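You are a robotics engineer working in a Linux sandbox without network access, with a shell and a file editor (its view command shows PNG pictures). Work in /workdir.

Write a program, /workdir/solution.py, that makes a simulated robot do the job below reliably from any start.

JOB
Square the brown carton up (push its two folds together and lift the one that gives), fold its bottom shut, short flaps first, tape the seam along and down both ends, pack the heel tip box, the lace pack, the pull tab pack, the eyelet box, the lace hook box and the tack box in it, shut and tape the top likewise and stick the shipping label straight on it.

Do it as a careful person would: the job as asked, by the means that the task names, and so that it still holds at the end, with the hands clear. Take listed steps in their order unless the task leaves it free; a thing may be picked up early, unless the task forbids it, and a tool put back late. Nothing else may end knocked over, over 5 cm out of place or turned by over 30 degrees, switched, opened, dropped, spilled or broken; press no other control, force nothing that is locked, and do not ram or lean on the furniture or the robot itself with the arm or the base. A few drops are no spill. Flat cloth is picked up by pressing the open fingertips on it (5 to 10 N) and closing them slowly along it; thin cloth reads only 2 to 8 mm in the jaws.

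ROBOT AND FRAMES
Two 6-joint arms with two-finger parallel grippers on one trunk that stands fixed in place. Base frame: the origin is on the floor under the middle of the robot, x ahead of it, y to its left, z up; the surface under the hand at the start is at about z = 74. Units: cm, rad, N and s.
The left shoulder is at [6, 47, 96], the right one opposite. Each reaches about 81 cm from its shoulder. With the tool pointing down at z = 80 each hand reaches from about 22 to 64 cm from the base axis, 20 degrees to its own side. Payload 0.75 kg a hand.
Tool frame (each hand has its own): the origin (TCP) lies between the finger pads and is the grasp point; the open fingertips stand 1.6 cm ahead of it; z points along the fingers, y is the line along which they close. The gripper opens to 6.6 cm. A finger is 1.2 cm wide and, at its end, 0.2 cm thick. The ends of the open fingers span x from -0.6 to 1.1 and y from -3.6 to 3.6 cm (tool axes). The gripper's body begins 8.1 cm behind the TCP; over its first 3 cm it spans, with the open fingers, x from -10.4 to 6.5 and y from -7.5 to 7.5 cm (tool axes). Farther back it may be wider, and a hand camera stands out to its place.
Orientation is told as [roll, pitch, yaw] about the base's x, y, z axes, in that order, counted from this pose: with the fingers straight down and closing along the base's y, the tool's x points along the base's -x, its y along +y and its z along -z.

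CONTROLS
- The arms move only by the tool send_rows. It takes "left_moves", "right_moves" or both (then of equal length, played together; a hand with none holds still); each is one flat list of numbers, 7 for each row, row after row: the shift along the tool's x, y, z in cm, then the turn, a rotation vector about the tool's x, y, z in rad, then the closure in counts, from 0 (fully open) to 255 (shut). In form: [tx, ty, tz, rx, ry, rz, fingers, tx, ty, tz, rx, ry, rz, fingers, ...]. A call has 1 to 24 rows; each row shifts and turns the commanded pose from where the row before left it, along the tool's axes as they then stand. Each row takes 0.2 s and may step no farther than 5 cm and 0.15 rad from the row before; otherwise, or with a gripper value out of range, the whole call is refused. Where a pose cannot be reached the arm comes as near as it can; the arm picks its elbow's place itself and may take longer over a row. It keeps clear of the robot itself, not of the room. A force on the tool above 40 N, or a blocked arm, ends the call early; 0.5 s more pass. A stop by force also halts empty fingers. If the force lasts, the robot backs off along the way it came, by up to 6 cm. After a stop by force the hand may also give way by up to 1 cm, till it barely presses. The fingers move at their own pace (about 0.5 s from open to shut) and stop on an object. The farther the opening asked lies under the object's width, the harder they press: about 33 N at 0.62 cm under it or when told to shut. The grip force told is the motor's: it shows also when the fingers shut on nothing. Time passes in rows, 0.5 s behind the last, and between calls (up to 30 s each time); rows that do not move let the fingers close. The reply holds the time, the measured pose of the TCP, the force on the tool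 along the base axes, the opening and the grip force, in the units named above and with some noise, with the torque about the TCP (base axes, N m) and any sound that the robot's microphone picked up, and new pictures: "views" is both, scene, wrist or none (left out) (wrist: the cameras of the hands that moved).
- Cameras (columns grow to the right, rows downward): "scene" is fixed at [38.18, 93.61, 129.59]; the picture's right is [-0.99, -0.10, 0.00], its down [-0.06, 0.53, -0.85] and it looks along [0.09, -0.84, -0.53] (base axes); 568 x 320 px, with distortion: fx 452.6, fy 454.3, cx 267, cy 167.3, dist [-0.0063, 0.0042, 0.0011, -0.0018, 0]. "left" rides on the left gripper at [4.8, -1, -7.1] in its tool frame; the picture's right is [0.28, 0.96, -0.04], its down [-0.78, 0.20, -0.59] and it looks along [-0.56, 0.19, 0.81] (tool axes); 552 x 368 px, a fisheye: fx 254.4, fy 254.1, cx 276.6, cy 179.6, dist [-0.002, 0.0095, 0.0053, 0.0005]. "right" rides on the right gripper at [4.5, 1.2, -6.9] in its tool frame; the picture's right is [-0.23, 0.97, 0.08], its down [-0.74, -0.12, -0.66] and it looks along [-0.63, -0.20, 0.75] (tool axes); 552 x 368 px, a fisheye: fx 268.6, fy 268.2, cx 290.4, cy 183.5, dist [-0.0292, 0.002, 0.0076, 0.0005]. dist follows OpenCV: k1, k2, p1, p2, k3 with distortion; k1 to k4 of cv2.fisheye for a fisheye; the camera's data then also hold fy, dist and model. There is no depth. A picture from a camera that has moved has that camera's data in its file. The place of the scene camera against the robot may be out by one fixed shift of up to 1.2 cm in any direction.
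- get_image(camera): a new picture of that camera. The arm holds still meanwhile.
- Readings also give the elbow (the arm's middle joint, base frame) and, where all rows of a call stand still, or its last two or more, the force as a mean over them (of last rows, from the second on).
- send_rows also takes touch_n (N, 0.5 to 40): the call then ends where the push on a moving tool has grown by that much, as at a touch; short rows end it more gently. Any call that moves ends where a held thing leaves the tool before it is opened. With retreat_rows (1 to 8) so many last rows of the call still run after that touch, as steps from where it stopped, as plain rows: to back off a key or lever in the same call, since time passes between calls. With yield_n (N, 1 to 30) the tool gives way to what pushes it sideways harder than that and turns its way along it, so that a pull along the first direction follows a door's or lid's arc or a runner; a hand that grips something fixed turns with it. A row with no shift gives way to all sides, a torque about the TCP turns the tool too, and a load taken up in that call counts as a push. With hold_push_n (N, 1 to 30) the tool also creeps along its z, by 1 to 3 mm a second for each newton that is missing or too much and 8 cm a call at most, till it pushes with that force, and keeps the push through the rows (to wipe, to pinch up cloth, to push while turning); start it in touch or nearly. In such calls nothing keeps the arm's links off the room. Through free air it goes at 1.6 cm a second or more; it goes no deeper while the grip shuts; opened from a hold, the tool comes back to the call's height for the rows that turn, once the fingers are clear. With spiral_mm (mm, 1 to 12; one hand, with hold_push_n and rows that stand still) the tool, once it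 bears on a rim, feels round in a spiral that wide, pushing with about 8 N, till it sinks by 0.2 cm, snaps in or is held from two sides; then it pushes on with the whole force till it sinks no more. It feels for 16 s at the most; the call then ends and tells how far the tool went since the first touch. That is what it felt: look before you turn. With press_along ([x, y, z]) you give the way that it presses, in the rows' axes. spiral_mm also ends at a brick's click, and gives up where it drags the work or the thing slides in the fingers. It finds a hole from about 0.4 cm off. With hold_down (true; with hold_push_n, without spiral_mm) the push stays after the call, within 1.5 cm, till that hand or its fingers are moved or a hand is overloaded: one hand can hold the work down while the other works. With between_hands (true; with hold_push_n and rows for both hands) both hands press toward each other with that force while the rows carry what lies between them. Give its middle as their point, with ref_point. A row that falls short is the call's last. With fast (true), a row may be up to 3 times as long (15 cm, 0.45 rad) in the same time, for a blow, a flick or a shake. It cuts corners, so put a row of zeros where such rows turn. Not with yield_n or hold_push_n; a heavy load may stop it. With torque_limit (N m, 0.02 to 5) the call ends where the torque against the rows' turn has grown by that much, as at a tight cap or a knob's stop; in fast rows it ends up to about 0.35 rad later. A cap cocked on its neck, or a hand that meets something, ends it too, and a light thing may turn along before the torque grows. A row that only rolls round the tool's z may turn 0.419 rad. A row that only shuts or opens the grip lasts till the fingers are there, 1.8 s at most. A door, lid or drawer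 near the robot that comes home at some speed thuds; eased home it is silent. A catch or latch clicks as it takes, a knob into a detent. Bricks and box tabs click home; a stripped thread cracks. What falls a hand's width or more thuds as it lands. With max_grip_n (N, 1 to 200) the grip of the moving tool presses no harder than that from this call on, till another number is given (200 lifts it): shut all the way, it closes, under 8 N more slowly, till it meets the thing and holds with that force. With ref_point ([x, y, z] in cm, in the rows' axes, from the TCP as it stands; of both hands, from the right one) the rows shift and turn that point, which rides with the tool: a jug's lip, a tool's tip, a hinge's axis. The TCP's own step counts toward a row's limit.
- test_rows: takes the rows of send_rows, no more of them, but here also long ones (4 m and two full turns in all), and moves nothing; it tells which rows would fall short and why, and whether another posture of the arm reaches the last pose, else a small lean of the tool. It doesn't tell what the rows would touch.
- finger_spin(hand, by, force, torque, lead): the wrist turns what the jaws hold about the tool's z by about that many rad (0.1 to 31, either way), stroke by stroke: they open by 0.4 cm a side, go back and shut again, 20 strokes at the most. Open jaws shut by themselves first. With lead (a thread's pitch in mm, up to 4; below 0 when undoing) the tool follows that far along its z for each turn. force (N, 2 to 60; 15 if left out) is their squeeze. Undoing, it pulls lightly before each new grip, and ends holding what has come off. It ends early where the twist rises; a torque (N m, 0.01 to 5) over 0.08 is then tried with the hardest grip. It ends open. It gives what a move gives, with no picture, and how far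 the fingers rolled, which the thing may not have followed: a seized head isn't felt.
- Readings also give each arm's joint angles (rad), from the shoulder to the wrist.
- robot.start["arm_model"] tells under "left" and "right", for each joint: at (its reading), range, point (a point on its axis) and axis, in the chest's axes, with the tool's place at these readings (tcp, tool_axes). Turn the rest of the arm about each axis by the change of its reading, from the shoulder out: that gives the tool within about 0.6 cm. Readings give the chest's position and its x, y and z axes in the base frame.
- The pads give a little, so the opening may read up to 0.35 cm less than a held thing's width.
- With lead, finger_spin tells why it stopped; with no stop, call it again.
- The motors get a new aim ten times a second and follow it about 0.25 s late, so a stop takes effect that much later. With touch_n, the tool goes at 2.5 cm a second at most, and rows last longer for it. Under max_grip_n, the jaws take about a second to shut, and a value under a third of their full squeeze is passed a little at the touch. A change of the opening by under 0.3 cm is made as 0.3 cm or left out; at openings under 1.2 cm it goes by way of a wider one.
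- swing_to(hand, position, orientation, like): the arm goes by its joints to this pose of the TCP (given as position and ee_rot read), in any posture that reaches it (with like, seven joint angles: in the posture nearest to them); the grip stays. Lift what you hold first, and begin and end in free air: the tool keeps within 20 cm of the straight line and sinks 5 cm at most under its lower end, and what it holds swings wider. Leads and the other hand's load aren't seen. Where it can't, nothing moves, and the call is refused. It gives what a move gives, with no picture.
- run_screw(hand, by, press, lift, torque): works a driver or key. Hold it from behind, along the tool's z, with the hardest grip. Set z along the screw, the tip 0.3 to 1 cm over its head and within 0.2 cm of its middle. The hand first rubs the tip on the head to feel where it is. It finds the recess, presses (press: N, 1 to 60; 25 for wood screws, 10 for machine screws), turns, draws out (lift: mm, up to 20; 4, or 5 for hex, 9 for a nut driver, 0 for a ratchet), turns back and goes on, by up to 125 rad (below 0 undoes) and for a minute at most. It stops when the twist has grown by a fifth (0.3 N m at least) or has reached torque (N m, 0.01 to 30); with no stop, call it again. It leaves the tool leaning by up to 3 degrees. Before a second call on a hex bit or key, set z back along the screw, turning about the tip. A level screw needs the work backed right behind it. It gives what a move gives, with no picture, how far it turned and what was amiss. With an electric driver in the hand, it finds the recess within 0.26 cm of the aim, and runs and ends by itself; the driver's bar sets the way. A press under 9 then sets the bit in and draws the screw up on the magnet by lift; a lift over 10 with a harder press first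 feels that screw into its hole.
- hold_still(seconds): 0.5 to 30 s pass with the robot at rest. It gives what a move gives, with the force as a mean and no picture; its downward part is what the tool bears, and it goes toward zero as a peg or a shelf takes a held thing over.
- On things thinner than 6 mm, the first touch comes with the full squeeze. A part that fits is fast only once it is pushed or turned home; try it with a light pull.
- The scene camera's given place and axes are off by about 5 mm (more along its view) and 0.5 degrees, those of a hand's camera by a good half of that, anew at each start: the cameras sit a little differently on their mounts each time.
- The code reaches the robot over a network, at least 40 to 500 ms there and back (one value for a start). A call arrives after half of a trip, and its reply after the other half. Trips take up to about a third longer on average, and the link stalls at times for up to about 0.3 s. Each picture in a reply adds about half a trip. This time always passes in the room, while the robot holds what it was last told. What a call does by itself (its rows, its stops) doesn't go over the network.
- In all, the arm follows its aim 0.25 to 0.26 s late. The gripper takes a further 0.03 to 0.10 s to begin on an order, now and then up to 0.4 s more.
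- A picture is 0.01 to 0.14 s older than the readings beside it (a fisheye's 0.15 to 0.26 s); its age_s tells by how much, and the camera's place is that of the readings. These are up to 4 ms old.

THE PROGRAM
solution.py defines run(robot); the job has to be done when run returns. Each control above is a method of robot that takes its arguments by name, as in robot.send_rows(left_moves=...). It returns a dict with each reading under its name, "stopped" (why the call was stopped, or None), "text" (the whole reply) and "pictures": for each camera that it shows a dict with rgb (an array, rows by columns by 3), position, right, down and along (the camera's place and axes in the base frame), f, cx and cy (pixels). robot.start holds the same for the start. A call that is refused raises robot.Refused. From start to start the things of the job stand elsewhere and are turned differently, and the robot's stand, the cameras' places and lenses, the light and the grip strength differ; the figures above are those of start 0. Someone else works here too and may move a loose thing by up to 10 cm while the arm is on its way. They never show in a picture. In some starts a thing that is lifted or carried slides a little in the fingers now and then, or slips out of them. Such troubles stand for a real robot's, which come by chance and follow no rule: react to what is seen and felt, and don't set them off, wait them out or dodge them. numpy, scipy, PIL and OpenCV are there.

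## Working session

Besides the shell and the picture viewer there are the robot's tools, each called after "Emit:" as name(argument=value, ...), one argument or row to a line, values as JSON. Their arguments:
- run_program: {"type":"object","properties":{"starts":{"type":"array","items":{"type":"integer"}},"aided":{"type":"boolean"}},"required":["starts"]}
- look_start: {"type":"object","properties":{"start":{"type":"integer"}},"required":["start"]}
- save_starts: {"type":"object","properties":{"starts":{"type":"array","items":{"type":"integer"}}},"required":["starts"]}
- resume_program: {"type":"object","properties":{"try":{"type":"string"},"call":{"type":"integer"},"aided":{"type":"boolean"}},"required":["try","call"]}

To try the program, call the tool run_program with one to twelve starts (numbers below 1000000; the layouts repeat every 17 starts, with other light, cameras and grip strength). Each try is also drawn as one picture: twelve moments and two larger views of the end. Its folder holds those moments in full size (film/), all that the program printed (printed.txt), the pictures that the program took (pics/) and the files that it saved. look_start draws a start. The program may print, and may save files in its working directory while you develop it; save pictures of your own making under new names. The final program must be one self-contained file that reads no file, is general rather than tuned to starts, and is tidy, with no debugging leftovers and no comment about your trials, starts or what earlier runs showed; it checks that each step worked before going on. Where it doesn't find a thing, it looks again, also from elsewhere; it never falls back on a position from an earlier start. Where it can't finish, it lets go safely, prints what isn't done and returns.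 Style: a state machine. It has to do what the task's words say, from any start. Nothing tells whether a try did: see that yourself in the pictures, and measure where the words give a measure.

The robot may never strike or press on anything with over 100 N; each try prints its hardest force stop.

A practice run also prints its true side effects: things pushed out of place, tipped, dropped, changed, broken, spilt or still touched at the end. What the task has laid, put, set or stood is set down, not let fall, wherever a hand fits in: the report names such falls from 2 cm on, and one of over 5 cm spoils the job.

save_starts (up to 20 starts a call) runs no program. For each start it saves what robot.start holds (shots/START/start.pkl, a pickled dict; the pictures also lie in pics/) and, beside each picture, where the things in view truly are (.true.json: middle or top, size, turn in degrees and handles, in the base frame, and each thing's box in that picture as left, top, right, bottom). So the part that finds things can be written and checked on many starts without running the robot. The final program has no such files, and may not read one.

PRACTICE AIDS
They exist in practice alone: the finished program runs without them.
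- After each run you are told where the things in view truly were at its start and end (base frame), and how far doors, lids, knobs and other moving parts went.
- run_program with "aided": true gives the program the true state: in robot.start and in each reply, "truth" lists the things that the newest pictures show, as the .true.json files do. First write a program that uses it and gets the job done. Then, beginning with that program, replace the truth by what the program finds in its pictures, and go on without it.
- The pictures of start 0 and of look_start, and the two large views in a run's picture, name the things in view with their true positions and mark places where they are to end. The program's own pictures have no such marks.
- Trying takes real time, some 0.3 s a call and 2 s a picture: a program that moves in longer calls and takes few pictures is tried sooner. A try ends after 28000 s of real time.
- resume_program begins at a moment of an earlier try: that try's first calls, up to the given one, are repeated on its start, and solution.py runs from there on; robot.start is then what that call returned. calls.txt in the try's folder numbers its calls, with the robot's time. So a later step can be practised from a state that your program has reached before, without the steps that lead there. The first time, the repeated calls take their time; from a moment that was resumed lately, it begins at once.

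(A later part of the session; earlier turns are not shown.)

```bash
cd /workdir && cat src/d_plan.py src/f_work.py
```

```text
FRAME = [(Pose((-10, 0, 63.3)), (30, 62, 20)), (Pose((6, 47, 88)), (7, 7, 10)), (Pose((6, -47, 88)), (7, 7, 10))]


def ball_gaps(a, ra, b, rb):
    """Least gap between two sets of balls."""
    d = (a ** 2).sum(-1)[..., None] + (b ** 2).sum(-1)[..., None, :] - 2 * a @ np.swapaxes(b, -1, -2)
    return (np.sqrt(np.maximum(d, 0)) - ra[:, None] - rb).min((-1, -2))


class Space:
    """What one arm has to keep clear of: things, the work (which its finger ends and load may touch) and the other arm."""
    LEVER = vec(55, 55, 45, 22, 24, 12)

    def __init__(self, arm, things, work=(), other=None, width=None):
        self.arm, self.other, self.width = arm, other, width
        self.things, self.work = Boxes(list(things) + FRAME), Boxes(work)

    def clearance(self, q):
        c, r = self.arm.balls(q, self.width)
        links = len(Arm.LINK_RADII)
        free = (self.things.distance(c[..., :-1, :]) - r[:-1]).min(-1)
        body = np.r_[FINGER_ENDS:len(r) - links - 1 - len(self.arm.load), len(r) - links - 1:len(r)]
        free = np.minimum(free, (self.work.distance(c[..., body, :]) - r[body]).min(-1))
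        free = np.minimum(free, ball_gaps(c[..., :-links - 1, :], r[:-links - 1], c[..., 2 - links:, :], r[2 - links:]))
        if self.other is not None:
            free = np.minimum(free, ball_gaps(c, r, *self.other) - 0.5)
        if self.arm.load_up is not None:
            free = np.minimum(free, 12 + 40 * (self.arm.link.sweep(q)[2] @ self.arm.load_up)[..., 2])
        return free

    def rate(self, ways, bias=0.0, margin=2.0):
        """Cost of each way (equally long lists of poses) in its better posture, and the joint angles along it."""
        link = self.arm.link
        q = link.solve(np.array([[a.p for a in way] for way in ways]), np.array([[a.R for a in way] for way in ways]))
        q = np.unwrap(q, axis=2)
        slack = link.slack(q - self.arm.offsets).min(-1)
        bend = np.abs(q[..., 4]).min(-1)
        jump = np.abs(np.diff(q[..., 3], axis=2, prepend=q[..., :1, 3])).max(-1)
        cost = bias + 30 * np.maximum(0.25 - slack, 0) ** 2 + 15 * np.maximum(0.5 - bend, 0) ** 2
        cost = cost + 0.03 * np.abs(q[:, :, 0] - self.arm.goal_q).sum(-1) + 0.1 * (q[:, :, 0, 4] < 0)
        cost += (np.maximum(link.span(q).max(-1) + 4 * self.arm.mass[0] - 54.5, 0) / 2.4) ** 2
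        cost[(slack < 0.03) | (bend < 0.17) | (jump > 1.3)] = np.inf
        usable = np.isfinite(cost)
        if usable.any():
            free = self.clearance(q[usable]).min(-1)
            cost[usable] += 4 * (np.maximum(margin - free, 0) / margin) ** 2 + 20 * np.maximum(-free, 0)
        best, each = cost.argmin(0), np.arange(len(ways))
        return cost[best, each], q[best, each]

    def route(self, start, end, margin=2.0):
        """Postures that lead from start to end through free air."""
        ends = self.clearance(np.array([start, end]))
        span = lambda a, b: np.linalg.norm((a - b) * self.LEVER, axis=-1)

        def reached(a, b):
            line = np.linspace(a, b, int(span(a, b) / 1.2) + 2)
            need = np.minimum(ends[0] + 0.04 * span(line, start), ends[1] + 0.04 * span(line, end)) - 0.15
            blocked = np.flatnonzero(self.clearance(line) < np.minimum(need, margin))
            return (line[max(blocked[0] - 2, 0)], False) if len(blocked) else (b, True)

        def branch(tree, i):
            return [] if i < 0 else branch(tree, tree[1][i]) + [tree[0][i]]

        def grow(tree, toward):
            i = int(span(np.array(tree[0]), toward).argmin())
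            q, whole = reached(tree[0][i], toward)
            tree[0].append(q)
            tree[1].append(i)
            return q, whole

        if reached(start, end)[1]:
            return [end]
        chance = np.random.default_rng(0)
        low = np.maximum(Linkage.LOW + 0.2, (-0.9, -1.2, 0.95, -3, -1.6, -3))
        high = np.minimum(Linkage.HIGH - 0.2, (1.7, 1.0, 2.7, 3, 1.9, 3))
        trees, found = (([start], [-1]), ([end], [-1])), []
        for n in range(900):
            spread = vec(0.4, 0.4, 0.4, 0.6, 0.6, 0.8) * min(0.5 + n / 60, 2.5)
            toward = start + (end - start) * chance.uniform(0, 1) + spread * (chance.normal(size=6) - (0, 0.7, 0.2, 0, 0, 0))
            if grow(trees[1 - n % 2], grow(trees[n % 2], np.clip(toward, low, high))[0])[1]:
                path = branch(trees[0], len(trees[0][0]) - 1) + branch(trees[1], len(trees[1][0]) - 1)[-2::-1]
                found.append(self.shorten(path, lambda a, b: reached(a, b)[1]))
            if len(found) >= 4 or (found and n > 100):
                return min(found, key=lambda path: span(np.array(path[1:]), np.array(path[:-1])).sum())[1:]
        raise Setback("the %s arm finds no free way" % self.arm.side)

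    @staticmethod
    def shorten(path, open_between):
        for _ in range(3):
            i = 1
            while i < len(path) - 1:
                if open_between(path[i - 1], path[i + 1]):
                    del path[i]
                    continue
                nearer = 0.7 * path[i] + 0.15 * (path[i - 1] + path[i + 1])
                if open_between(path[i - 1], nearer) and open_between(nearer, path[i + 1]):
                    path[i] = nearer
                i += 1
        return path


class Plan:
    """A way (a list of poses) for one hand or for each of the two, with the joint angles along it and what it costs."""

    def __init__(self, cost, ways, angles, choice=0, width=6.6):
        self.cost, self.ways, self.angles, self.choice, self.width = cost, ways, angles, choice, width

    def __lt__(self, other):
        return self.cost < other.cost

    def join(self, other, width):
        """This plan played together with one for the other hand."""
        angles = {**self.angles, **other.angles}
        apart = ball_gaps(*(part for arm, q in angles.items() for part in arm.balls(q, width))).min()
        crowding = max(2.5 - apart, 0) ** 2 + 20 * max(0.5 - apart, 0)
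        return Plan(self.cost + other.cost + crowding, {**self.ways, **other.ways}, angles, self.choice, width)


class Worker(Body):
    """The arms in the room: what stands where, and planned moves among it."""

    def __init__(self, robot):
        super().__init__(robot)
        self.table = 74.0
        self.outline = None
        self.carton = None
        self.things = {}
        self.setbacks = 0

    @property
    def limit(self):
        """The highest cost of a plan that is carried out; after setbacks a tighter one will do."""
        return 14 + 4 * self.setbacks

    @staticmethod
    def check(holds, complaint):
        if not holds:
            raise Setback(complaint)

    def other(self, arm):
        return self.right if arm is self.left else self.left

    def space(self, arm, touch=(), without=(), width=None, other=None, extra=()):
        """The room for one arm, with the other one in a posture; the parts of the carton go by their numbers."""
        groups = dict(self.things, extra=extra, table=[(Pose((60, 0, self.table - 10)), (60, 90, 10))])
        groups.update({k: [part] for k, part in enumerate(self.carton.boxes().parts if self.carton else ())})
        named = lambda name, names: name in names or (isinstance(name, int) and "carton" in names)
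        parts = lambda touched: [part for name, group in groups.items() for part in group
                                 if not named(name, without) and named(name, touch) == touched]
        return Space(arm, parts(False), parts(True), None if other is None else self.other(arm).balls(other), width)

    def rated(self, arm, ways, bias=0.0, margin=2.0, **room):
        cost, q = self.space(arm, **room).rate(ways, np.asarray(bias), margin)
        return [Plan(cost[i], {arm: way}, {arm: q[i]}, i, room.get("width")) for i, way in enumerate(ways)]

    def plan(self, arm, ways, bias=0.0, **room):
        """The best of these ways for one hand."""
        return min(self.rated(arm, ways, bias, **room))

    def plan_both(self, ways, bias=0.0, arms=None, **room):
        """The best of these ways for both hands, each a list of pairs of poses."""
        first, second = (self.rated(arm, [[pair[i] for pair in way] for way in ways], np.divide(bias, 2), **room)
                         for i, arm in enumerate(arms or self.arms.values()))
        return self.best_together(zip(first, second), room["width"])

    def plan_each(self, ways, **room):
        """The best way for each hand out of its own, such that the two keep apart."""
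        return self.best_together(itertools.product(*(sorted(self.rated(arm, own, **room))[:20] for arm, own in ways.items())), room["width"])

    @staticmethod
    def best_together(pairs, width):
        best = Plan(math.inf, {}, {})
        for first, second in sorted(pairs, key=lambda pair: pair[0].cost + pair[1].cost):
            if first.cost + second.cost < best.cost:
                best = min(best, first.join(second, width))
        return best

    def begin(self, plan, *grips, pace=4.0):
        """Bring the hands to where a plan begins, and a hand that has no part in it out of the way."""
        if plan.cost > self.limit:
            raise Setback("the hands have no room to work")
        for arm, q in plan.angles.items():
            idle = self.other(arm)
            if idle not in plan.angles and ball_gaps(*arm.balls(q), *idle.balls(idle.goal_q)).min() < 5:
                self.park(idle)
        self.travel({arm: q[0] for arm, q in plan.angles.items()}, *grips, pace=pace)

    def follow(self, plan, first, last=None, **options):
        self.go({arm: way[first:last] for arm, way in plan.ways.items()}, **options)

    def press(self, pushes, force, give):
        """Move each hand on in its direction till it bears with this force, or its arm gives by so much."""
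        for _ in range(6):
            steps = {arm: min((force + arm.force @ way) / 25, give + (arm.pose.p - arm.goal.p) @ way) for arm, way in pushes.items()}
            if max(steps.values()) > 0.12:
                self.go({arm: [arm.goal.moved(step * pushes[arm])] for arm, step in steps.items() if step > 0.12})
        print("   pressed", [(round(-arm.force @ way), round((arm.goal.p - arm.pose.p) @ way, 1)) for arm, way in pushes.items()])

    @staticmethod
    def pressed_on(plan, here, last):
        """The ways of a plan from here on, as far off it as pressing has brought the hands."""
        return {arm: [pose.moved(arm.goal.p - way[here].p) for pose in way[here:last]] for arm, way in plan.ways.items()}

    def go(self, ways, **options):
        if not self.move(ways, **options):
            raise Setback(self.halt)

    def wait(self, seconds):
        self.take(self.robot.hold_still(seconds=seconds))

    def set_grip(self, arms, grip, **options):
        self.go({arm: [(None, grip), None, None] for arm in arms}, **options)

    def travel(self, goals, *grips, pace=4.0):
        """Bring arms to their postures through free air, and set their fingers on the way."""
        grips = dict(zip(goals, itertools.cycle(grips or [arm.grip for arm in goals])))

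        def route(arm, other):
            space = self.space(arm, width=max(arm.width, 6.6 * (1 - grips[arm] / 255)), other=other)
            return [arm.goal_q] + space.route(arm.goal_q, goals[arm])

        def swept(arm, path):
            middles, radii = arm.balls(np.vstack([np.linspace(a, b, 8) for a, b in zip(path, path[1:])]), 6.6)
            return middles[:, ::2].reshape(-1, 3), np.tile(radii[::2], len(middles))

        def arrives(paths, again=2):
            for arm in paths:
                arm.trim = np.zeros(6)
            ways = {arm: [(stage, grips[arm]) for q in path[1:] for stage in (q, None)] for arm, path in paths.items()}
            self.check(self.move(ways, pace=pace) or self.halt == self.OUT_OF_REACH, self.halt)
            for arm in paths:
                if np.abs(arm.q - goals[arm]).max() > 0.15 or norm(arm.pose.p - arm.link.frames(goals[arm])[2].p) > 1:
                    print("   astray", arm.side, arm.q - goals[arm])
                    self.anchor(arm)
                    self.check(again, "the %s arm does not get through" % arm.side)
                    arrives({arm: route(arm, self.other(arm).goal_q)}, again - 1)

        room = lambda arm: ball_gaps(*arm.balls(goals[arm]), *self.other(arm).balls(self.other(arm).goal_q))
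        order = sorted(goals, key=room, reverse=True)
        if len(goals) == 2:
            paths = {arm: route(arm, None) for arm in goals}
            if ball_gaps(*swept(self.left, paths[self.left]), *swept(self.right, paths[self.right])) > 5:
                return arrives(paths)
            if room(order[0]) < 2:
                self.park(order[1])
        for arm in order:
            arrives({arm: route(arm, self.other(arm).goal_q)})

    def park(self, *arms):
        self.travel({arm: arm.link.postures(Pose(arm.link.shoulder * (1, 0.9, 1) + (30, 0, 8), aim(0, 90)))[0] for arm in arms})


class Watcher(Worker):
    """Looking: where to look from, and what the pictures tell of the room."""

    def __init__(self, robot):
        super().__init__(robot)
        self.eyes = {"left": Eye(self.left), "right": Eye(self.right), "scene": Eye()}
        self.taped = set()
        self.doubts = []

    def pictures(self, *names):
        return [View(self.robot.get_image(camera=name)["pictures"][name], self.eyes[name], self.arms.values()) for name in names]

    def glances(self, arm, target, away, dips=(25, 40, 55, 70, 85), other=None):
        """Postures in which the hand's camera has a free view of a place: their costs, angles and lines of sight."""
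        s = arm.link.sign
        gaze, eye = axes(vec(-0.27, -0.13 * s, 0.95), x=vec(1, 0, 0)).T, vec(4.65, 1.1 * s, -7)
        lines = [aim(heading, dip) for dip in dips for heading in np.arange(0, 360, 22 / math.cos(rad(min(dip, 76))))]
        frames = [(line @ rz(roll), away * far) for line in lines for roll in np.arange(10) * math.pi / 5 for far in (0.85, 1, 1.25)]
        sight, far = np.array([R[:, 2] for R, _ in frames]), np.array([d for _, d in frames])
        space = self.space(arm, width=6.6, other=self.other(arm).goal_q if other is None else other)
        cost, q = space.rate([[Pose(target - R[:, 2] * d - R @ gaze @ eye, R @ gaze)] for R, d in frames], 2 * np.abs(far / away - 1), 4.0)
        between = target - sight[:, None] * (far[:, None] * np.linspace(0.2, 1, 6))[..., None]
        cost += 3 * (ball_gaps(between, np.full(6, 3.0), *space.other) < 0)
        return cost, q[:, 0], sight

    def look(self, *wishes):
        """Pictures by the hands' cameras; a wish is (arm, place, about how far from it, about what line of sight)."""
        goals = {}
        for arm, target, away, sight in wishes:
            other = goals.get(self.other(arm), self.other(arm).goal_q * (len(wishes) == 1))
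            cost, q, lines = self.glances(arm, np.asarray(target, float), away, other=other)
            cost += 8 * (1 - lines @ unit(sight)) + 0.15 * np.abs(q - arm.goal_q).sum(1)
            if cost.min() > 25:
                raise Setback("the %s hand finds no place to look from" % arm.side)
            goals[arm] = q[cost.argmin()]
        self.travel(goals, OPEN)
        return self.pictures(*(arm.side for arm in goals))

    def look_round(self, arm, target, count=8):
        """Pictures of a place from postures that are as unlike as can be."""
        self.park(self.other(arm))
        cost, q, _ = self.glances(arm, target, 33, (40, 55, 70, 85))
        q, chosen, views = q[cost < max(2.0, np.sort(cost)[20])], [arm.goal_q], []
        for _ in range(count):
            chosen.append(q[np.min([np.linalg.norm((q - c) * (2, 2, 2, 1, 1.3, 0.6), axis=1) for c in chosen], 0).argmax()])
        del chosen[0]
        while chosen:
            self.travel({arm: chosen.pop(int(np.argmin([np.abs(c - arm.goal_q).sum() for c in chosen])))})
            views += self.pictures(arm.side)
        return views

    def search(self, name, arm, place, away, finder, views=()):
        """Find a thing in the pictures at hand, or else in new ones of a place and from round about it. Gives its pose and size."""
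        views = list(views)
        for x, y in [(0, 0)] * (1 + bool(views)) + [(-1, -1), (1, 1), (-1, 1), (1, -1)]:
            if views:
                sure, pose, scale = finder(views, 11 + 6 * abs(x))
                print("   search", name, sure, pose.p)
                if sure > 0.45:
                    return pose, scale
            views += self.look((arm, np.add(place, (7 * x, 7 * y, 0)), away * (1 + abs(x) / 4), (0.3 * x, 0.3 * y, -1)))
            views[-1].hide(self.carton.boxes())
        raise Setback("the %s is not to be found" % name)

    def confirm(self, name, arm, pose, parts, tint):
        """Make sure that a thing has not been moved while the hand was on its way to it. Gives how far off it is seen."""
        sure, seen, _ = locate(self.pictures(arm.side), parts, tint, [(0, pose)], (0.5, 0.5, 0.08, 0.1, 0.02))
        off = (seen(parts[0][0].p) - pose(parts[0][0].p)) * (1, 1, 0)
        print("   confirm", name, sure, seen.p - pose.p, yaw_of(seen) - yaw_of(pose))
        self.check(sure > 0.25 - 0.07 * self.setbacks and norm(off) < 0.9 + 0.2 * self.setbacks, "the %s is no longer where it was" % name)
        return off * (sure > 0.65)

    def see_carton(self, views=()):
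        """Find the carton anew, about as it is believed to be or else as it may have been left. Gives the pictures."""
        views, expected = list(views), dict.fromkeys([self.carton] + self.doubts)
        for swing in (0, 35):
            if swing or not views:
                views += self.look(*((arm, self.carton.middle(), 36 + swing / 5, aim(arm.link.sign * (45 + swing), 50 + swing / 2)[:, 2])
                                     for arm in self.arms.values() if not len(arm.load))) + self.pictures("scene")
            shifts = carton_shifts(views, self.carton) if swing else [(0, 0, 0)]
            fit, carton, _ = max(((*fit_carton(views, carton, self.taped, shift), carton is not self.carton) for shift in shifts for carton in expected),
                                 key=lambda found: found[0].share - 0.12 * found[2])
            print("   carton share %.2f" % fit.share)
            if fit.share > (0.56 if swing else 0.62):
                self.carton, self.doubts = carton, [carton]
                return views
        raise Setback("the carton is not to be made out")

    def confirm_carton(self):
        """Make sure that the carton has not been moved while the hands were on their way."""
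        for names in (["scene"], SIDES):
            fit = Fit(self.pictures(*names), lambda x: self.carton.at(*x).boxes(), self.carton.site(), (0.2, 0.2, 0.02), CARDBOARD, slip=0.7)
            print("   confirm carton", fit.run(5, 3).share, fit.points)
            if fit.share > 0.45:
                return
        raise Setback("the carton is no longer where it was")
```

```bash
cd /workdir && head -c 29000 src/h_job.py
```

```text
def on_tape_line(lid, s, lean, press):
    """Pose of the gun with its roller so far along the tape's line from the lid's middle, leaning back and pressed in."""
    beyond = abs(s) - (LONG / 2 + CARD)
    bend, off = np.clip(beyond / 2, 0, 1) * SQUARE, ROLLER - press
    roller = vec(np.sign(s) * (min(abs(s), LONG / 2 + CARD) + off * math.sin(bend)), 0, off * math.cos(bend) - max(beyond - 2, 0))
    return lid * Pose(roller, axes(vec(0, 1, 0), x=vec(-math.sin(rad(lean)), 0, -math.cos(rad(lean)))))


def gun_grasp(dip=41, along=-17.3, deep=-1.9):
    """The hand on the gun's handle; the gun hangs in the fingers till the handle's end bears on the hand."""
    return tips((along, HANDLE[1], deep), aim(0, dip, 180))


class Taper(Folder):
    """Working with the tape gun."""
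    FAR_HALF = ((-20, 7, -2), (-20, 0, 2), (-17.5, 2, 2), (-15, 5, 2), (-14.4, 9, 0.8), (-13.2, 13, -0.1), (-11, 13, -0.3),
                (-11, 13, 1.3), (0, 5, 1.3))
    NEAR_HALF = ((0, 5, 1.3), (6, 5, 1.3), (11, 10, 1.3), (11.5, 15, -0.3), (13.4, 35, -0.5), (15.2, 52, -0.5), (15.2, 56, 2),
                 (17.3, 56, 2), (19.5, 56, 2), (19.5, 30, 1), (19.5, 30, -2.5), (14, 30, -4))

    def __init__(self, robot):
        super().__init__(robot)
        self.gun = self.gun_home = self.grasp = None

    def note_gun(self, pose):
        self.gun, self.things["gun"] = pose, gun_parts(pose)

    def hold_gun(self, grasp):
        self.grasp, gun = grasp, grasp.inv()
        self.right.carry(np.c_[gun(GUN_BALLS[:, :3]), GUN_BALLS[:, 3]], (0.5, gun(-11, 4.5, -0.3)), gun.R[:, 2])

    def plan_at_gun(self, gun, heights):
        """The hand may be a little skew on the handle, where its wrist would be at a stop."""
        holds = list(itertools.product(range(50, 81, 6), (0, -6, 6, -12, 12), (0, -6, 6)))
        grasps = [gun * tips(gun_grasp()(0, 0, TIP), rx(rad(roll)) @ aim(skew, dip, 180)) for dip, skew, roll in holds]
        return self.plan(self.right, [[grasp.moved(UP * above) for above in heights] for grasp in grasps],
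                         [dip / 20 - 2.5 + abs(skew) / 8 + abs(roll) / 5 for dip, skew, roll in holds], touch=["gun", "table"], width=5, margin=1.5)

    def room_round(self, gun):
        return (self.carton.boxes().distance(gun(GUN_BALLS[:, :3])) - GUN_BALLS[:, 3]).min()

    def take_gun(self):
        """Lift the gun with a light grip, so that it swings down till its handle bears on the hand, then hold it fast."""
        arm = self.right
        finder = lambda views, span: find_gun(views, vec(*self.gun(ROLL_AXLE)[:2], self.table), span)
        found, _ = self.search("tape gun", arm, self.gun(-17, 5, 0), 27, finder)
        if "gun" in self.things and norm(found(ROLL_AXLE) - self.gun(ROLL_AXLE)) > 3:
            self.gun_home = None
        self.note_gun(found)
        plan = self.plan_at_gun(self.gun, (7, 0, 14))
        self.begin(plan, gap(5))
        self.confirm("tape gun", arm, self.gun, GUN_RED, RED)
        self.gun_home = self.gun_home or self.gun
        self.follow(plan, 1, 2, pace=1.2)
        self.settle(arm)
        self.set_grip([arm], SHUT, max_grip_n=16)
        self.check(1.2 < arm.width < 3, "the hand has missed the tape gun")
        del self.things["gun"]
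        self.hold_gun(gun_grasp())
        self.follow(plan, 2, pace=0.8)
        self.set_grip([arm], SHUT, max_grip_n=200)

    def see_grasp(self):
        """Show the gun to the left hand's camera, to learn how it hangs in the fingers."""
        arm = self.right
        shown = [[Pose((x, y, self.table + z), rz(rad(yaw))) * Pose(-ROLL_AXLE) * self.grasp]
                 for x in (40, 46) for y in (8, 0) for z in (24, 32) for yaw in (40, 60, 80)]
        self.begin(self.plan(arm, shown, margin=4), pace=2.5)
        hub = (arm.pose * self.grasp.inv())(-15, 5, 0)
        views = [self.look((self.left, hub, 24, sight))[0] for sight in ((0.6, -0.5, -0.7), (-0.1, -0.6, -0.8))]
        held = lambda x: gun_grasp(*x[:3]) * Pose((0, x[3], 0), rz(x[4]) @ rx(x[5]))
        shape = lambda x: Boxes((arm.pose * held(x).inv() * part, half) for part, half in GUN_RED)
        fit = max((Fit(views, shape, (dip, -17.3, -1.9, 0, 0, 0), (8, 0.3, 0.3, 0.1, 0.02, 0.02), RED, 0.4, 0.8).run(20, 12, 6, 3, 3)
                   for dip in (41, 55)), key=lambda fit: fit.share)
        print("   grasp", fit.x, fit.share)
        if fit.share < 0.4:
            raise Setback("the tape gun is not in the hand as it should be")
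        self.hold_gun(held(fit.x))

    def put_gun_back(self):
        """Lay the gun where it was, or a little farther from the carton."""
        arm, grasp = self.right, self.grasp
        away = unit((self.gun_home(ROLL_AXLE) - self.carton.middle()) * (1, 1, 0))
        place = self.gun_home.moved(away * np.clip(3.5 + 2 * self.setbacks - self.room_round(self.gun_home), 0, 2 + self.setbacks / 3))
        arm.carry()
        plan = self.plan_at_gun(place, (14, 7, 0, 8))
        self.hold_gun(grasp)
        self.begin(plan, pace=2.5)
        self.follow(plan, 1, 3, pace=0.6)
        self.note_gun(place)
        self.grasp = None
        arm.carry()
        self.set_grip([arm], gap(5))
        self.follow(plan, 3)

    def plan_tape(self):
        """The gun's way, and a hold for the left hand, for the far half of the seam; its choice is the same for the near half."""
        lid, grasp, halves = self.carton.lid(), self.grasp, []
        room = dict(touch=["carton"], without=self.carton.upper_parts() + ["gun"], margin=1.5)
        self.hold_gun(grasp or gun_grasp())
        way = [on_tape_line(lid, *stage) * self.grasp for stage in self.FAR_HALF + self.NEAR_HALF]
        whole, middle = self.plan(self.right, [way], width=2, **room), len(self.FAR_HALF)
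        astride = [tips((7, 0, 0), aim(heading, dip, spin), 0.25) for dip in (60, 50, 40) for spin in (0, 180) for heading in (180, 165)]
        aside = [tips((x, -6.3, 0), aim(heading, dip, spin), 0.25)
                 for x in (5, 1) for heading in (90, 115, 140) for dip in (35, 50) for spin in (0, 90, 180, 270)]
        for first, last, holds, width, high in ((0, middle, astride, 6.6, 9), (middle, len(way), aside, 0, 4)):
            steps = [first, first, *range(first, last)]
            gun = Plan(whole.cost / 2, {self.right: [way[i] for i in steps]}, {self.right: whole.angles[self.right][steps]})
            ways = [[(lid * hold).moved(UP * above) for above in (high, 4) + (-0.4,) * (last - first)] for hold in holds]
            halves.append(self.best_together([(hold, gun) for hold in self.rated(self.left, ways, width=width, **room)], 3))
        far, near = halves
        if not grasp:
            far.cost += max(4.5 - self.room_round(self.gun), 0) ** 2 / 3
            self.grasp = None
            self.right.carry()
        return Plan(far.cost + near.cost, far.ways, far.angles, near)

    def tape_hangs_on(self):
        """Whether tape has been heard to come off the roll since it was last heard to be cut."""
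        return re.findall(r"\b(?:rip|snap)\b", self.heard)[-1:] == ["rip"]

    def roll(self, *stages):
        self.go({self.right: [on_tape_line(self.carton.lid(), *stage) * self.grasp for stage in stages]}, pace=0.5)

    def roll_on_wall(self, stages, give, press=2.0):
        """Roll with a firm press, told by how far the arm gives; the gun is leant against its giving. Gives the last press."""
        arm = self.right
        for s, lean, _ in stages:
            for _ in range(4):
                self.roll((s, lean + np.sign(s) * 2 * (press - 2), press))
                given = self.carton.lid().R[:, 0] @ ((arm.pose * self.grasp.inv()).p - (arm.goal * self.grasp.inv()).p) * np.sign(s)
                if given > give or press > 4.2:
                    break
                press = min(press + 1.2 * (give + 0.3 - given), 4.3)
            print("   wall %.1f press %.1f given %.1f" % (s, press, given))
        return press

    def start_tape(self):
        """Roll up the far end; once more and firmer, if the tape is not heard to take."""
        for more in range(3):
            stages = [(s, lean - 4 * more, press) for s, lean, press in self.FAR_HALF[1:4]]
            press = self.roll_on_wall(stages[:2], 1.8 + 0.3 * more)
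            if self.tape_hangs_on():
                return self.roll_on_wall(stages[2:], 1.6, press)
            self.roll((*stages[1][:2], -2), self.FAR_HALF[0])
        raise Setback("the tape does not take")

    def run_tape(self):
        """Tape up the far end, along the seam and down the near end, while the left hand holds the flaps and the carton."""
        left, far = self.left, self.plan_tape()
        near = far.choice
        self.begin(far, OPEN, SHUT, pace=2.5)
        self.confirm_carton()
        self.follow(far, 1, 3, pace=1.0)
        self.press({left: -UP}, 27, 3.4)
        self.carton.upper_folds()[:] = SQUARE
        self.start_tape()
        self.roll(*self.FAR_HALF[4:])
        self.go({left: far.ways[left][1:2]})
        self.travel({left: near.angles[left][0]}, SHUT)
        self.go({left: near.ways[left][2:3]}, pace=1.0)
        self.press({left: -UP}, 27, 3.4)
        self.roll(*self.NEAR_HALF[1:6])
        self.cut_tape(self.roll_on_wall(self.NEAR_HALF[6:9], 1.5))
        self.go({left: near.ways[left][1:2]})

    def cut_tape(self, press):
        """Tip the blade into the tape and draw back; again and farther, if no snap is heard."""
        end, lean, _ = self.NEAR_HALF[8]
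        for tipped in (30, 25, 20):
            self.roll((end, lean, press), (end, tipped, press - 1))
            if not self.tape_hangs_on():
                break
        self.roll(*self.NEAR_HALF[-2:])

    def tape_seen(self, views):
        """The share of the seam, and of the strip down each end, that the pictures show under tape."""
        lid, shares = self.carton.lid(), []
        views = views + self.look(*((arm, lid(end * LONG / 2, 0, -3), 24, lid.R @ (-end, 0, -1)) for arm, end in ((self.left, 1), (self.right, -1))))
        for view in views:
            view.hide(self.carton.boxes())
        for first, last in ((-11, 11), (-18, -15), (15, 18)):
            strip = np.array([[on_tape_line(lid, s, 0, ROLLER - 0.1)(0, 0, y) for s in np.linspace(first, last, 12)] for y in (-0.8, 0.8)])
            shares.append(float((plan_view(views, strip, TAPE) + 0.1 >= plan_view(views, strip, CARDBOARD)).mean()))
        return shares


def on_label(place, x, z, skew, dip, spin):
    """The hand at a label; however skew it holds, the label bends straight across."""
    return place * tips((x, 0, z), ry(rad(dip)) @ aim(skew, 0, spin), 0.25)


class Packer(Taper):
    """Putting the goods in and the label on."""
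    SLOTS = {"heel tip box": (1, 1), "lace pack": (1, -1), "pull tab pack": (-1, 1), "eyelet box": (-1, -1), "lace hook box": (0, 1), "tack box": (0, -1)}

    def __init__(self, robot):
        super().__init__(robot)
        self.halves = {}
        self.waiting, self.lifted, self.packed = list(ITEMS), set(), {}
        self.label, self.label_laid = None, None
        self.carried = None

    def note_item(self, name, foot):
        self.things[name] = [(foot.ahead(self.halves[name][2]), self.halves[name])]

    def floor(self):
        """Frame on the carton's floor, with x along it and away from the left shoulder."""
        along = self.carton.pose.R[:, 0] * np.sign(self.carton.pose.R[:, 0] @ (self.carton.middle() - self.left.link.shoulder))
        return Pose((*self.carton.middle()[:2], self.table + 2 * CARD), axes(UP, x=along))

    def slot(self, name):
        """How far along its row an item goes: to an end wall, or midway between its neighbours."""
        end, row = self.SLOTS[name]
        if end:
            return self.packed.get(name) or end * (LONG / 2 - 0.5 - self.halves[name][0])
        return sum(self.slot(other) - side * self.halves[other][0] for other, (side, r) in self.SLOTS.items() if side and r == row) / 2

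    def plans_in(self, name):
        """Ways to set an item down in its slot, each with the tilt in the fingers that it asks for."""
        floor, half, x, row = self.floor(), self.halves[name], self.slot(name), self.SLOTS[name][1]

        def inside(share, above, lean, spin, roll=20):
            R = rx(rad(roll * row)) @ aim(0, 90 - lean, spin)
            return floor * tips((share * x, 11 * R[1, 2], max(2 * half[2] - 1.9, 0.7) + 0.34 * half[1] + above), R, 0.25)

        puts = list(itertools.product(range(-44, 45, 4), (0, 180)))
        ways = [[inside(0.4, 20, max(lean, 12), spin, 8), inside(0.8, 8, max(lean, 0.7 * lean), spin), inside(0.92, 2.5, lean, spin), inside(1, 0, lean, spin)]
                for lean, spin in puts]
        plans = self.rated(self.left, ways, margin=1.2, touch=["carton", "table"], width=2 * half[1] + 0.9)
        return [(plan, -lean if spin else lean) for plan, (lean, spin) in zip(plans, puts)]

    def plan_packing(self):
        return max(min(self.plans_in(name))[0] for name in self.waiting)

    def plans_on(self, name):
        """Ways to take an item by its long sides, each with its tilt in the fingers; a far one may have to be taken askew."""
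        (item, half), = self.things[name]
        plans = []
        for skew in (0, -12, 12, -24, 24):
            width = 2 * half[1] / math.cos(rad(skew)) + abs(skew) / 35 + 1.4
            height = lambda roll: max(2 * half[2] - 1.9, 0.7, 0.3 + width / 2 * abs(math.sin(rad(roll))))
            rolls = [roll for roll in range(-32, 33, 8) if height(roll) + half[1] * abs(math.tan(rad(roll))) < 2 * half[2] - 0.55]
            picks = list(itertools.product(range(-54, 55, 9), (skew, 180 + skew), rolls))
            grasps = [item * tips((0, 0, height(roll) - half[2]), aim(heading, 90 - tilt) @ rx(rad(roll)), 0.25) for tilt, heading, roll in picks]
            bias = [abs(roll) / 5 / half[2] + (tilt / 60) ** 2 + abs(skew) / 6 + 10 * max(width - 6.6, 0) for tilt, _, roll in picks]
            takes = self.rated(self.left, [[grasp.ahead(-2).moved(UP * 4), grasp] for grasp in grasps], bias, 1.0,
                               touch=["table", "board"], without=[name], width=min(width, 6.6))
            plans += [(take, tilt) for take, (tilt, _, _) in zip(takes, picks)]
            for take, pick in zip(takes, picks):
                take.choice = pick
        return sorted(plans)[:60]

    def turn_item(self, name):
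        """Push one end of an item round, so that it points more toward the shoulder."""
        (item, half), = self.things[name]
        x, y, _ = -np.sign(item.inv()(self.left.link.shoulder))
        pivot, spot = vec(-2 * x, 0, 0), (half + (-0.8, 0.3, -0.8)) * (x, -y, -1)
        arc = [item(pivot + rz(rad(angle) * x * y) @ (spot - pivot)) + UP * above for angle, above in ((-12, 6), (-12, 0), (15, 0), (45, 0), (35, 0), (35, 6))]
        heading = math.degrees(math.atan2(*(item.p - self.left.link.shoulder)[1::-1]))
        ways = [[tips(point, aim(heading + skew, dip, spin), 0.25) for point in arc] for skew in (0, -25, 25) for dip in (35, 45, 55, 70, 85) for spin in (0, 180)]
        plan = self.plan(self.left, ways, touch=["table", "board"], without=[name], width=0, margin=1.0)
        self.begin(plan, SHUT)
        self.follow(plan, 1, pace=0.8)

    def see_item(self, name):
        (item, half), = self.things[name]
        near = item.ahead(-half[2]).p
        foot, self.halves[name] = self.search(name, self.left, near, 22, lambda views, span: find_tumbled(views, name, half, near, span))
        self.note_item(name, foot)
        return self.things[name][0]

    def pack_item(self, name):
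        """Take an item and set it down in its slot."""
        arm, (item, half) = self.left, self.see_item(name)
        if self.plans_on(name)[0][0].cost > 7 - self.setbacks:
            self.turn_item(name)
            item, half = self.see_item(name)
        (take, _), (put, _) = min(itertools.product(self.plans_on(name), self.plans_in(name)),
                                  key=lambda pair: pair[0][0].cost + pair[1][0].cost + ((pair[0][1] - pair[1][1]) / 18) ** 2)
        print("   pack", name, take.choice, _, take.cost, put.cost)
        if put.cost > self.limit:
            raise Setback("the hand does not reach into the carton")
        self.begin(take, gap(take.width))
        off = self.confirm(name, arm, item, [(Pose(), half)], edge_tint(name))
        self.go({arm: [pose.moved(off) for pose in take.ways[arm]]}, pace=1.0)
        self.settle(arm, within=0.25)
        self.go({arm: [(None, SHUT)]}, max_grip_n=15)
        if abs(arm.width - 2 * half[1]) > 1.2:
            raise Setback("the hand has missed the " + name)
        held = take.ways[arm][1].inv() * item
        arm.carry(np.array([(*held(s * (half[0] - half[1]), 0, 0), half[1] * 1.15) for s in (-1, 1)]), (0.1, held.p))
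        self.carried = name, take, self.things.pop(name)
        self.lifted.add(name)
        self.follow(take, 0, 1)
        self.begin(put, pace=3.0)
        self.confirm_carton()
        self.follow(put, 1, 3, pace=1.2)
        self.settle(arm, within=0.25)
        self.follow(put, 3, pace=0.8)
        self.carried = None
        self.things[name] = [(arm.pose * held, half)]
        arm.carry()
        self.set_grip([arm], gap(arm.width + 0.9), max_grip_n=200)
        self.go({arm: [put.ways[arm][3].ahead(-2.5)] + put.ways[arm][1::-1]})

    def see_inside(self, name):
        """Look into the carton for an item, and note where it lies."""
        for lean in (0.12, 0.35, -0.1):
            views = self.look((self.left, self.floor()(self.slot(name) / 2, 0, 0), 33, self.floor().R @ (lean * np.sign(self.slot(name)), 0, -1)))
            self.see_carton(views=views + self.pictures("scene"))
            views[0].hide(self.carton.boxes())
            sure, foot, _ = find_tumbled(views, name, self.halves[name], self.floor().p, 9)
            print("   inside", name, sure, self.floor().inv() * foot, self.slot(name))
            if sure > 0.43 and oblong((LONG / 2, SHORT / 2))(self.floor().inv()(foot.p)[:2]) < 0:
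                self.packed[name] = self.floor().inv()(foot.p)[0]
                self.things.pop(name, None)
                return True
        return False

    def note_label(self, pose):
        self.label, self.things["feeder"] = pose, [(pose * Pose((2.6, 0, -0.05 - FEEDER[2])), FEEDER)]

    def take_label(self):
        """Pinch the label's free end and peel it off the feeder. Gives the skew and spin of the hand on it."""
        arm = self.right
        self.note_label(self.search("shipping label", arm, self.label.p, 24, lambda views, span: find_label(views, self.label.p, span))[0])
        stages = ((-10, 1.2), (-4.4, 0), (-4.4, 1), (-4.6, 3), (-5.5, 6), (-8, 9), (-12, 12))
        holds = list(itertools.product((0, -10, 10), range(15, 46, 5), (90, 270)))
        ways = [[on_label(self.label, x, z, *hold) for x, z in stages] for hold in holds]
        laying = {spin: min(self.plan_label(0, spin).cost, 2 * self.limit) for spin in (90, 270)}
        plan = self.plan(arm, ways, [abs(skew) / 5 + abs(dip - 20) / 10 + laying[spin] / 2 for skew, dip, spin in holds], touch=["feeder"], width=3, margin=1.2)
        self.begin(plan, gap(3))
        self.confirm("shipping label", arm, self.label, [(Pose(), LABEL)], GREY)
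        self.settle(arm)
        self.follow(plan, 1, 2, pace=1.0)
        self.settle(arm)
        self.set_grip([arm], SHUT)
        self.follow(plan, 2, pace=0.6)
        left_behind = locate(self.pictures(arm.side, "scene"), [(Pose(), LABEL)], PAPER, [(0, self.label)], (1, 1, 0.2, 0.1, 0.001))[0]
        print("   left behind", left_behind)
        self.check(left_behind < 0.55, "the hand has missed the shipping label")
        up = vec(0, np.sign(arm.pose.R[2, 1]), 0)
        arm.carry(np.array([(x, -up[1] * z / 4, z + TIP, 2.2) for x in (-2, 2) for z in (3, 8)]), up=up)
        return holds[plan.choice][::2]

    def label_places(self):
        """Where the leaflet shows the label: along the seam, in the middle of a long flap."""
        return [self.carton.lid() * Pose((0, y, 0), rz(yaw)) for y in (3.9, -3.9) for yaw in (math.pi, 0)]

    def plan_label(self, skew=0, spin=270):
        """The right hand lays the label down from its far end on, while the left one holds the carton."""
        lid, plans = self.carton.lid(), []
        stages = ((-2.5, 10), (-2.2, 6.5), (-3.2, 4.5), (-4, 2.5), (-4.3, 1.3), (-5.4, 1.3), (-6.5, 1.3), (-9, 2), (-10, 8))
        for number, place in enumerate(self.label_places()):
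            lays = [[on_label(place, x, z, skew, dip, spin) for x, z in stages] for dip in (28, 35)]
            holds = [[tips(2.15 * lid.p - 1.15 * place.p + UP * above, lid.R @ aim(heading, dip, roll), 0.25) for above in (4,) + (0,) * 8]
                     for heading in (90, 115, 140) for dip in (35, 50, 65) for roll in (90, 270)]
            plans.append(self.plan_each({self.left: holds, self.right: lays}, touch=["carton"], width=1.4))
            plans[-1].choice = number
        return min(plans)

    def lay_label(self, hold):
        arm, plan = self.right, self.plan_label(*hold)
        self.begin(plan, SHUT, pace=2.5)
        self.confirm_carton()
        self.follow(plan, 1, 2, pace=1.0)
        self.press({self.left: -UP}, 20, 1.4)
        self.settle(arm)
        self.go({arm: plan.ways[arm][2:5]}, pace=0.5)
        arm.carry()
        self.label_laid = self.label_places()[plan.choice]
        self.set_grip([arm], gap(1.4))
        self.go({arm: plan.ways[arm][5:8]}, pace=0.4)
        self.go({arm: plan.ways[arm][8:], self.left: [None, plan.ways[self.left][0]]})

    def see_label(self):
        """Find the label on the carton."""
        self.see_carton()
        lid = self.carton.lid().p
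        self.label_laid = self.search("label on the carton", self.right, lid, 26, lambda views, _: find_label(views, lid, 8))[0]
        print("   label", self.carton.lid().inv() * self.label_laid)
        return self.label_laid

    def press_label(self):
        ways = [[self.label_laid * tips((x, 0, z), aim(heading, dip, spin), 0.25) for x in (3.8, 0, -3.8) for z in (3, 0, 3)]
                for heading in range(0, 360, 45) for dip in (70, 85) for spin in (0, 180)]
        plan = min(self.plan(arm, ways, touch=["carton"], width=3) for arm in self.arms.values())
        self.begin(plan, gap(3))
        for first, last in ((1, 2), (2, 5), (5, 8)):
            self.follow(plan, first, last, pace=1.0)
            self.press(dict.fromkeys(plan.ways, -UP), 20, 1.3)
        self.follow(plan, 8)


class Job(Packer):
    """The job as a state machine: each state does a step, checks it, and names the state that comes next."""
    TRIES = 5

    def survey(self):
        self.things = {"unknown": [(Pose((60, 0, self.table)), (40, 90, 10)), (Pose((88, 0, self.table + 14)), (30, 50, 20))]}
        self.carton, views = None, []
        for arm in self.arms.values():
            self.anchor(arm)
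        for x, y, dip, spin in ((36, 42, 84, 0), (42, 38, 80, 150), (34, 15, 86, 0)):
            self.travel({arm: arm.link.postures(Pose((x, -arm.link.sign * y, 108), aim(0, dip, -arm.link.sign * spin)))[0] for arm in self.arms.values()}, OPEN)
            views += self.pictures(*SIDES, *["scene"] * (not views))
        score, guess = find_flat_carton(views, self.table)
        if score < 0.3:
            raise Setback("the flat carton is not to be seen")
        for arm in self.arms.values():
            views += self.look_round(arm, Carton(lying(*guess), FLAT).middle())
        fit = calibrate(views, self.eyes.values(), guess)
        print("   calibrated", score, fit.share, fit.x[:4], np.degrees(self.left.offsets), np.degrees(self.right.offsets))
        for arm in self.arms.values():
            self.anchor(arm)
        if fit.share < 0.7:
            raise Setback("the pictures of the flat carton do not agree")
        self.table, self.carton, self.views = fit.x[3], Carton(lying(*fit.x[:4]), FLAT), views
        return self.take_stock

    def take_stock(self):
        tint, self.outline = find_table_top(self.views, self.carton, self.table)
        sure, leaflet, _ = find_leaflet(self.views, self.table, tint)
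        if sure > 0.4:
            self.things["leaflet"] = [(leaflet * part * Pose((3, 0, 0)), np.add(half, (3, 0, 0))) for part, half in LEAFLET]
        board, scale = self.search("spares board", self.left, (50, 36, self.table), 38, lambda views, _: find_board(views, self.table), self.views)
        self.things["board"] = [(board.moved(-BOARD * UP), BOARD * scale)]
        near = vec(52, -28, self.table)
        self.note_gun(self.search("tape gun", self.right, near, 35, lambda views, _: find_gun(views, near, 30), self.views)[0])
        near = vec(66, -28, self.table + 2 * FEEDER[2])
        self.note_label(self.search("shipping label", self.right, near, 30, lambda views, _: find_label(views, near, 30), self.views)[0])
        views = [self.look((self.left, board.p, 32, sight))[0] for sight in ((0, 0, -1), (0.3, 0.6, -1), (0.3, -0.6, -1))]
        for name, (size, _) in ITEMS.items():
            alike = [2 * half.max() / ITEMS[other][0][0] for other, half in self.halves.items() if other.split()[-1] == name.split()[-1]]
            finder = lambda views, span: find_tumbled(views, name, vec(*size) / 2 * np.median(alike or [1]), board.p, span + 4, 0.05)
            foot, self.halves[name] = self.search(name, self.left, board.p, 32, finder, views)
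            self.note_item(name, foot)
        del self.things["unknown"]
        return self.square_up

    def square_up(self):
        if self.carton.is_flat():
            self.bring_to_site(self.FLAT_SITE, self.plan_opening)
        if self.carton.corner < rad(72):
            self.open_up()
        self.check(self.carton.corner > rad(72), "the carton has not stayed open")
        return self.stand

    def stand(self):
        if not self.carton.stands():
            self.make_room()
            self.turn_over()
        self.check(self.carton.stands(), "the carton does not stand")
        return self.shut_short_flaps

    def shut_short_flaps(self):
        if self.carton.upper_folds()[1::2].max() < 0.25:
            self.bring_to_site(self.FOLDING_SITE, self.plan_short, *[self.plan_tuck] * bool(self.taped), corner=None if self.taped else SQUARE)
            self.check(abs(self.carton.corner - SQUARE) < rad(4), "the carton is not square")
        self.fold_short()
        self.check(self.carton.upper_folds()[1::2].min() > rad(55), "a short flap has not stayed down")
        return self.shut_long_flaps

    def shut_long_flaps(self):
        if self.carton.upper_folds()[1::2].min() < rad(79) and self.carton.upper_folds()[::2].max() < 0.5:
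            self.bring_to_site(self.PACKING_SITE, self.plan_tuck)
            self.tuck()
            self.check(self.carton.upper_folds()[::2].max() > 0.5, "the long flap has not gone over the short ones")
        self.bring_to_site(self.TAPING_SITE, self.plan_tape, self.plan_long)
        self.fold_long()
        self.check(self.carton.upper_folds().min() > rad(35), "a flap has not stayed down")
        return self.tape

    def tape(self):
        if self.plan_tape().cost > 14 - 4 * self.setbacks:
            self.bring_to_site(self.TAPING_SITE, self.plan_tape)
        self.take_gun()
        self.see_grasp()
        self.run_tape()
        self.put_gun_back()
        views = self.see_carton()
        self.check(self.carton.upper_folds()[::2].min() > rad(68), "the tape does not hold the flaps")
        self.carton.upper_folds()[:] = SQUARE
        shares = self.tape_seen(views)
        print("   tape", shares)
        self.check(min(shares) > 0.7, "the tape does not run along the seam and down both ends")
        self.taped.add(self.carton.upper_end())
        return self.stick_label if TOP in self.taped else self.turn

    def turn(self):
        if self.carton.upper_end() == BOTTOM:
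            if self.carton.stands():
                self.bring_to_site(self.PACKING_SITE, self.plan_turning)
            else:
                self.make_room()
            self.turn_over()
        self.check(self.carton.upper_end() == TOP, "the carton does not stand on its bottom")
        return self.pack

    def pack(self):
        """An item that gives trouble waits till the others are out of its way."""
        if not (self.waiting[0] in self.lifted and self.see_inside(self.waiting[0])):
            if self.setbacks == 3:
                self.waiting.append(self.waiting.pop(0))
            self.bring_to_site(self.PACKING_SITE, self.plan_packing)
            self.pack_item(self.waiting[0])
            self.check(self.see_inside(self.waiting[0]), "the %s is not in the carton" % self.waiting[0])
        del self.waiting[0]
        return self.pack if self.waiting else self.shut_short_flaps

    def stick_label(self):
        if not self.label_laid:
            self.bring_to_site(self.TAPING_SITE, self.plan_label)
            self.lay_label(self.take_label())
        self.see_label()
        
```

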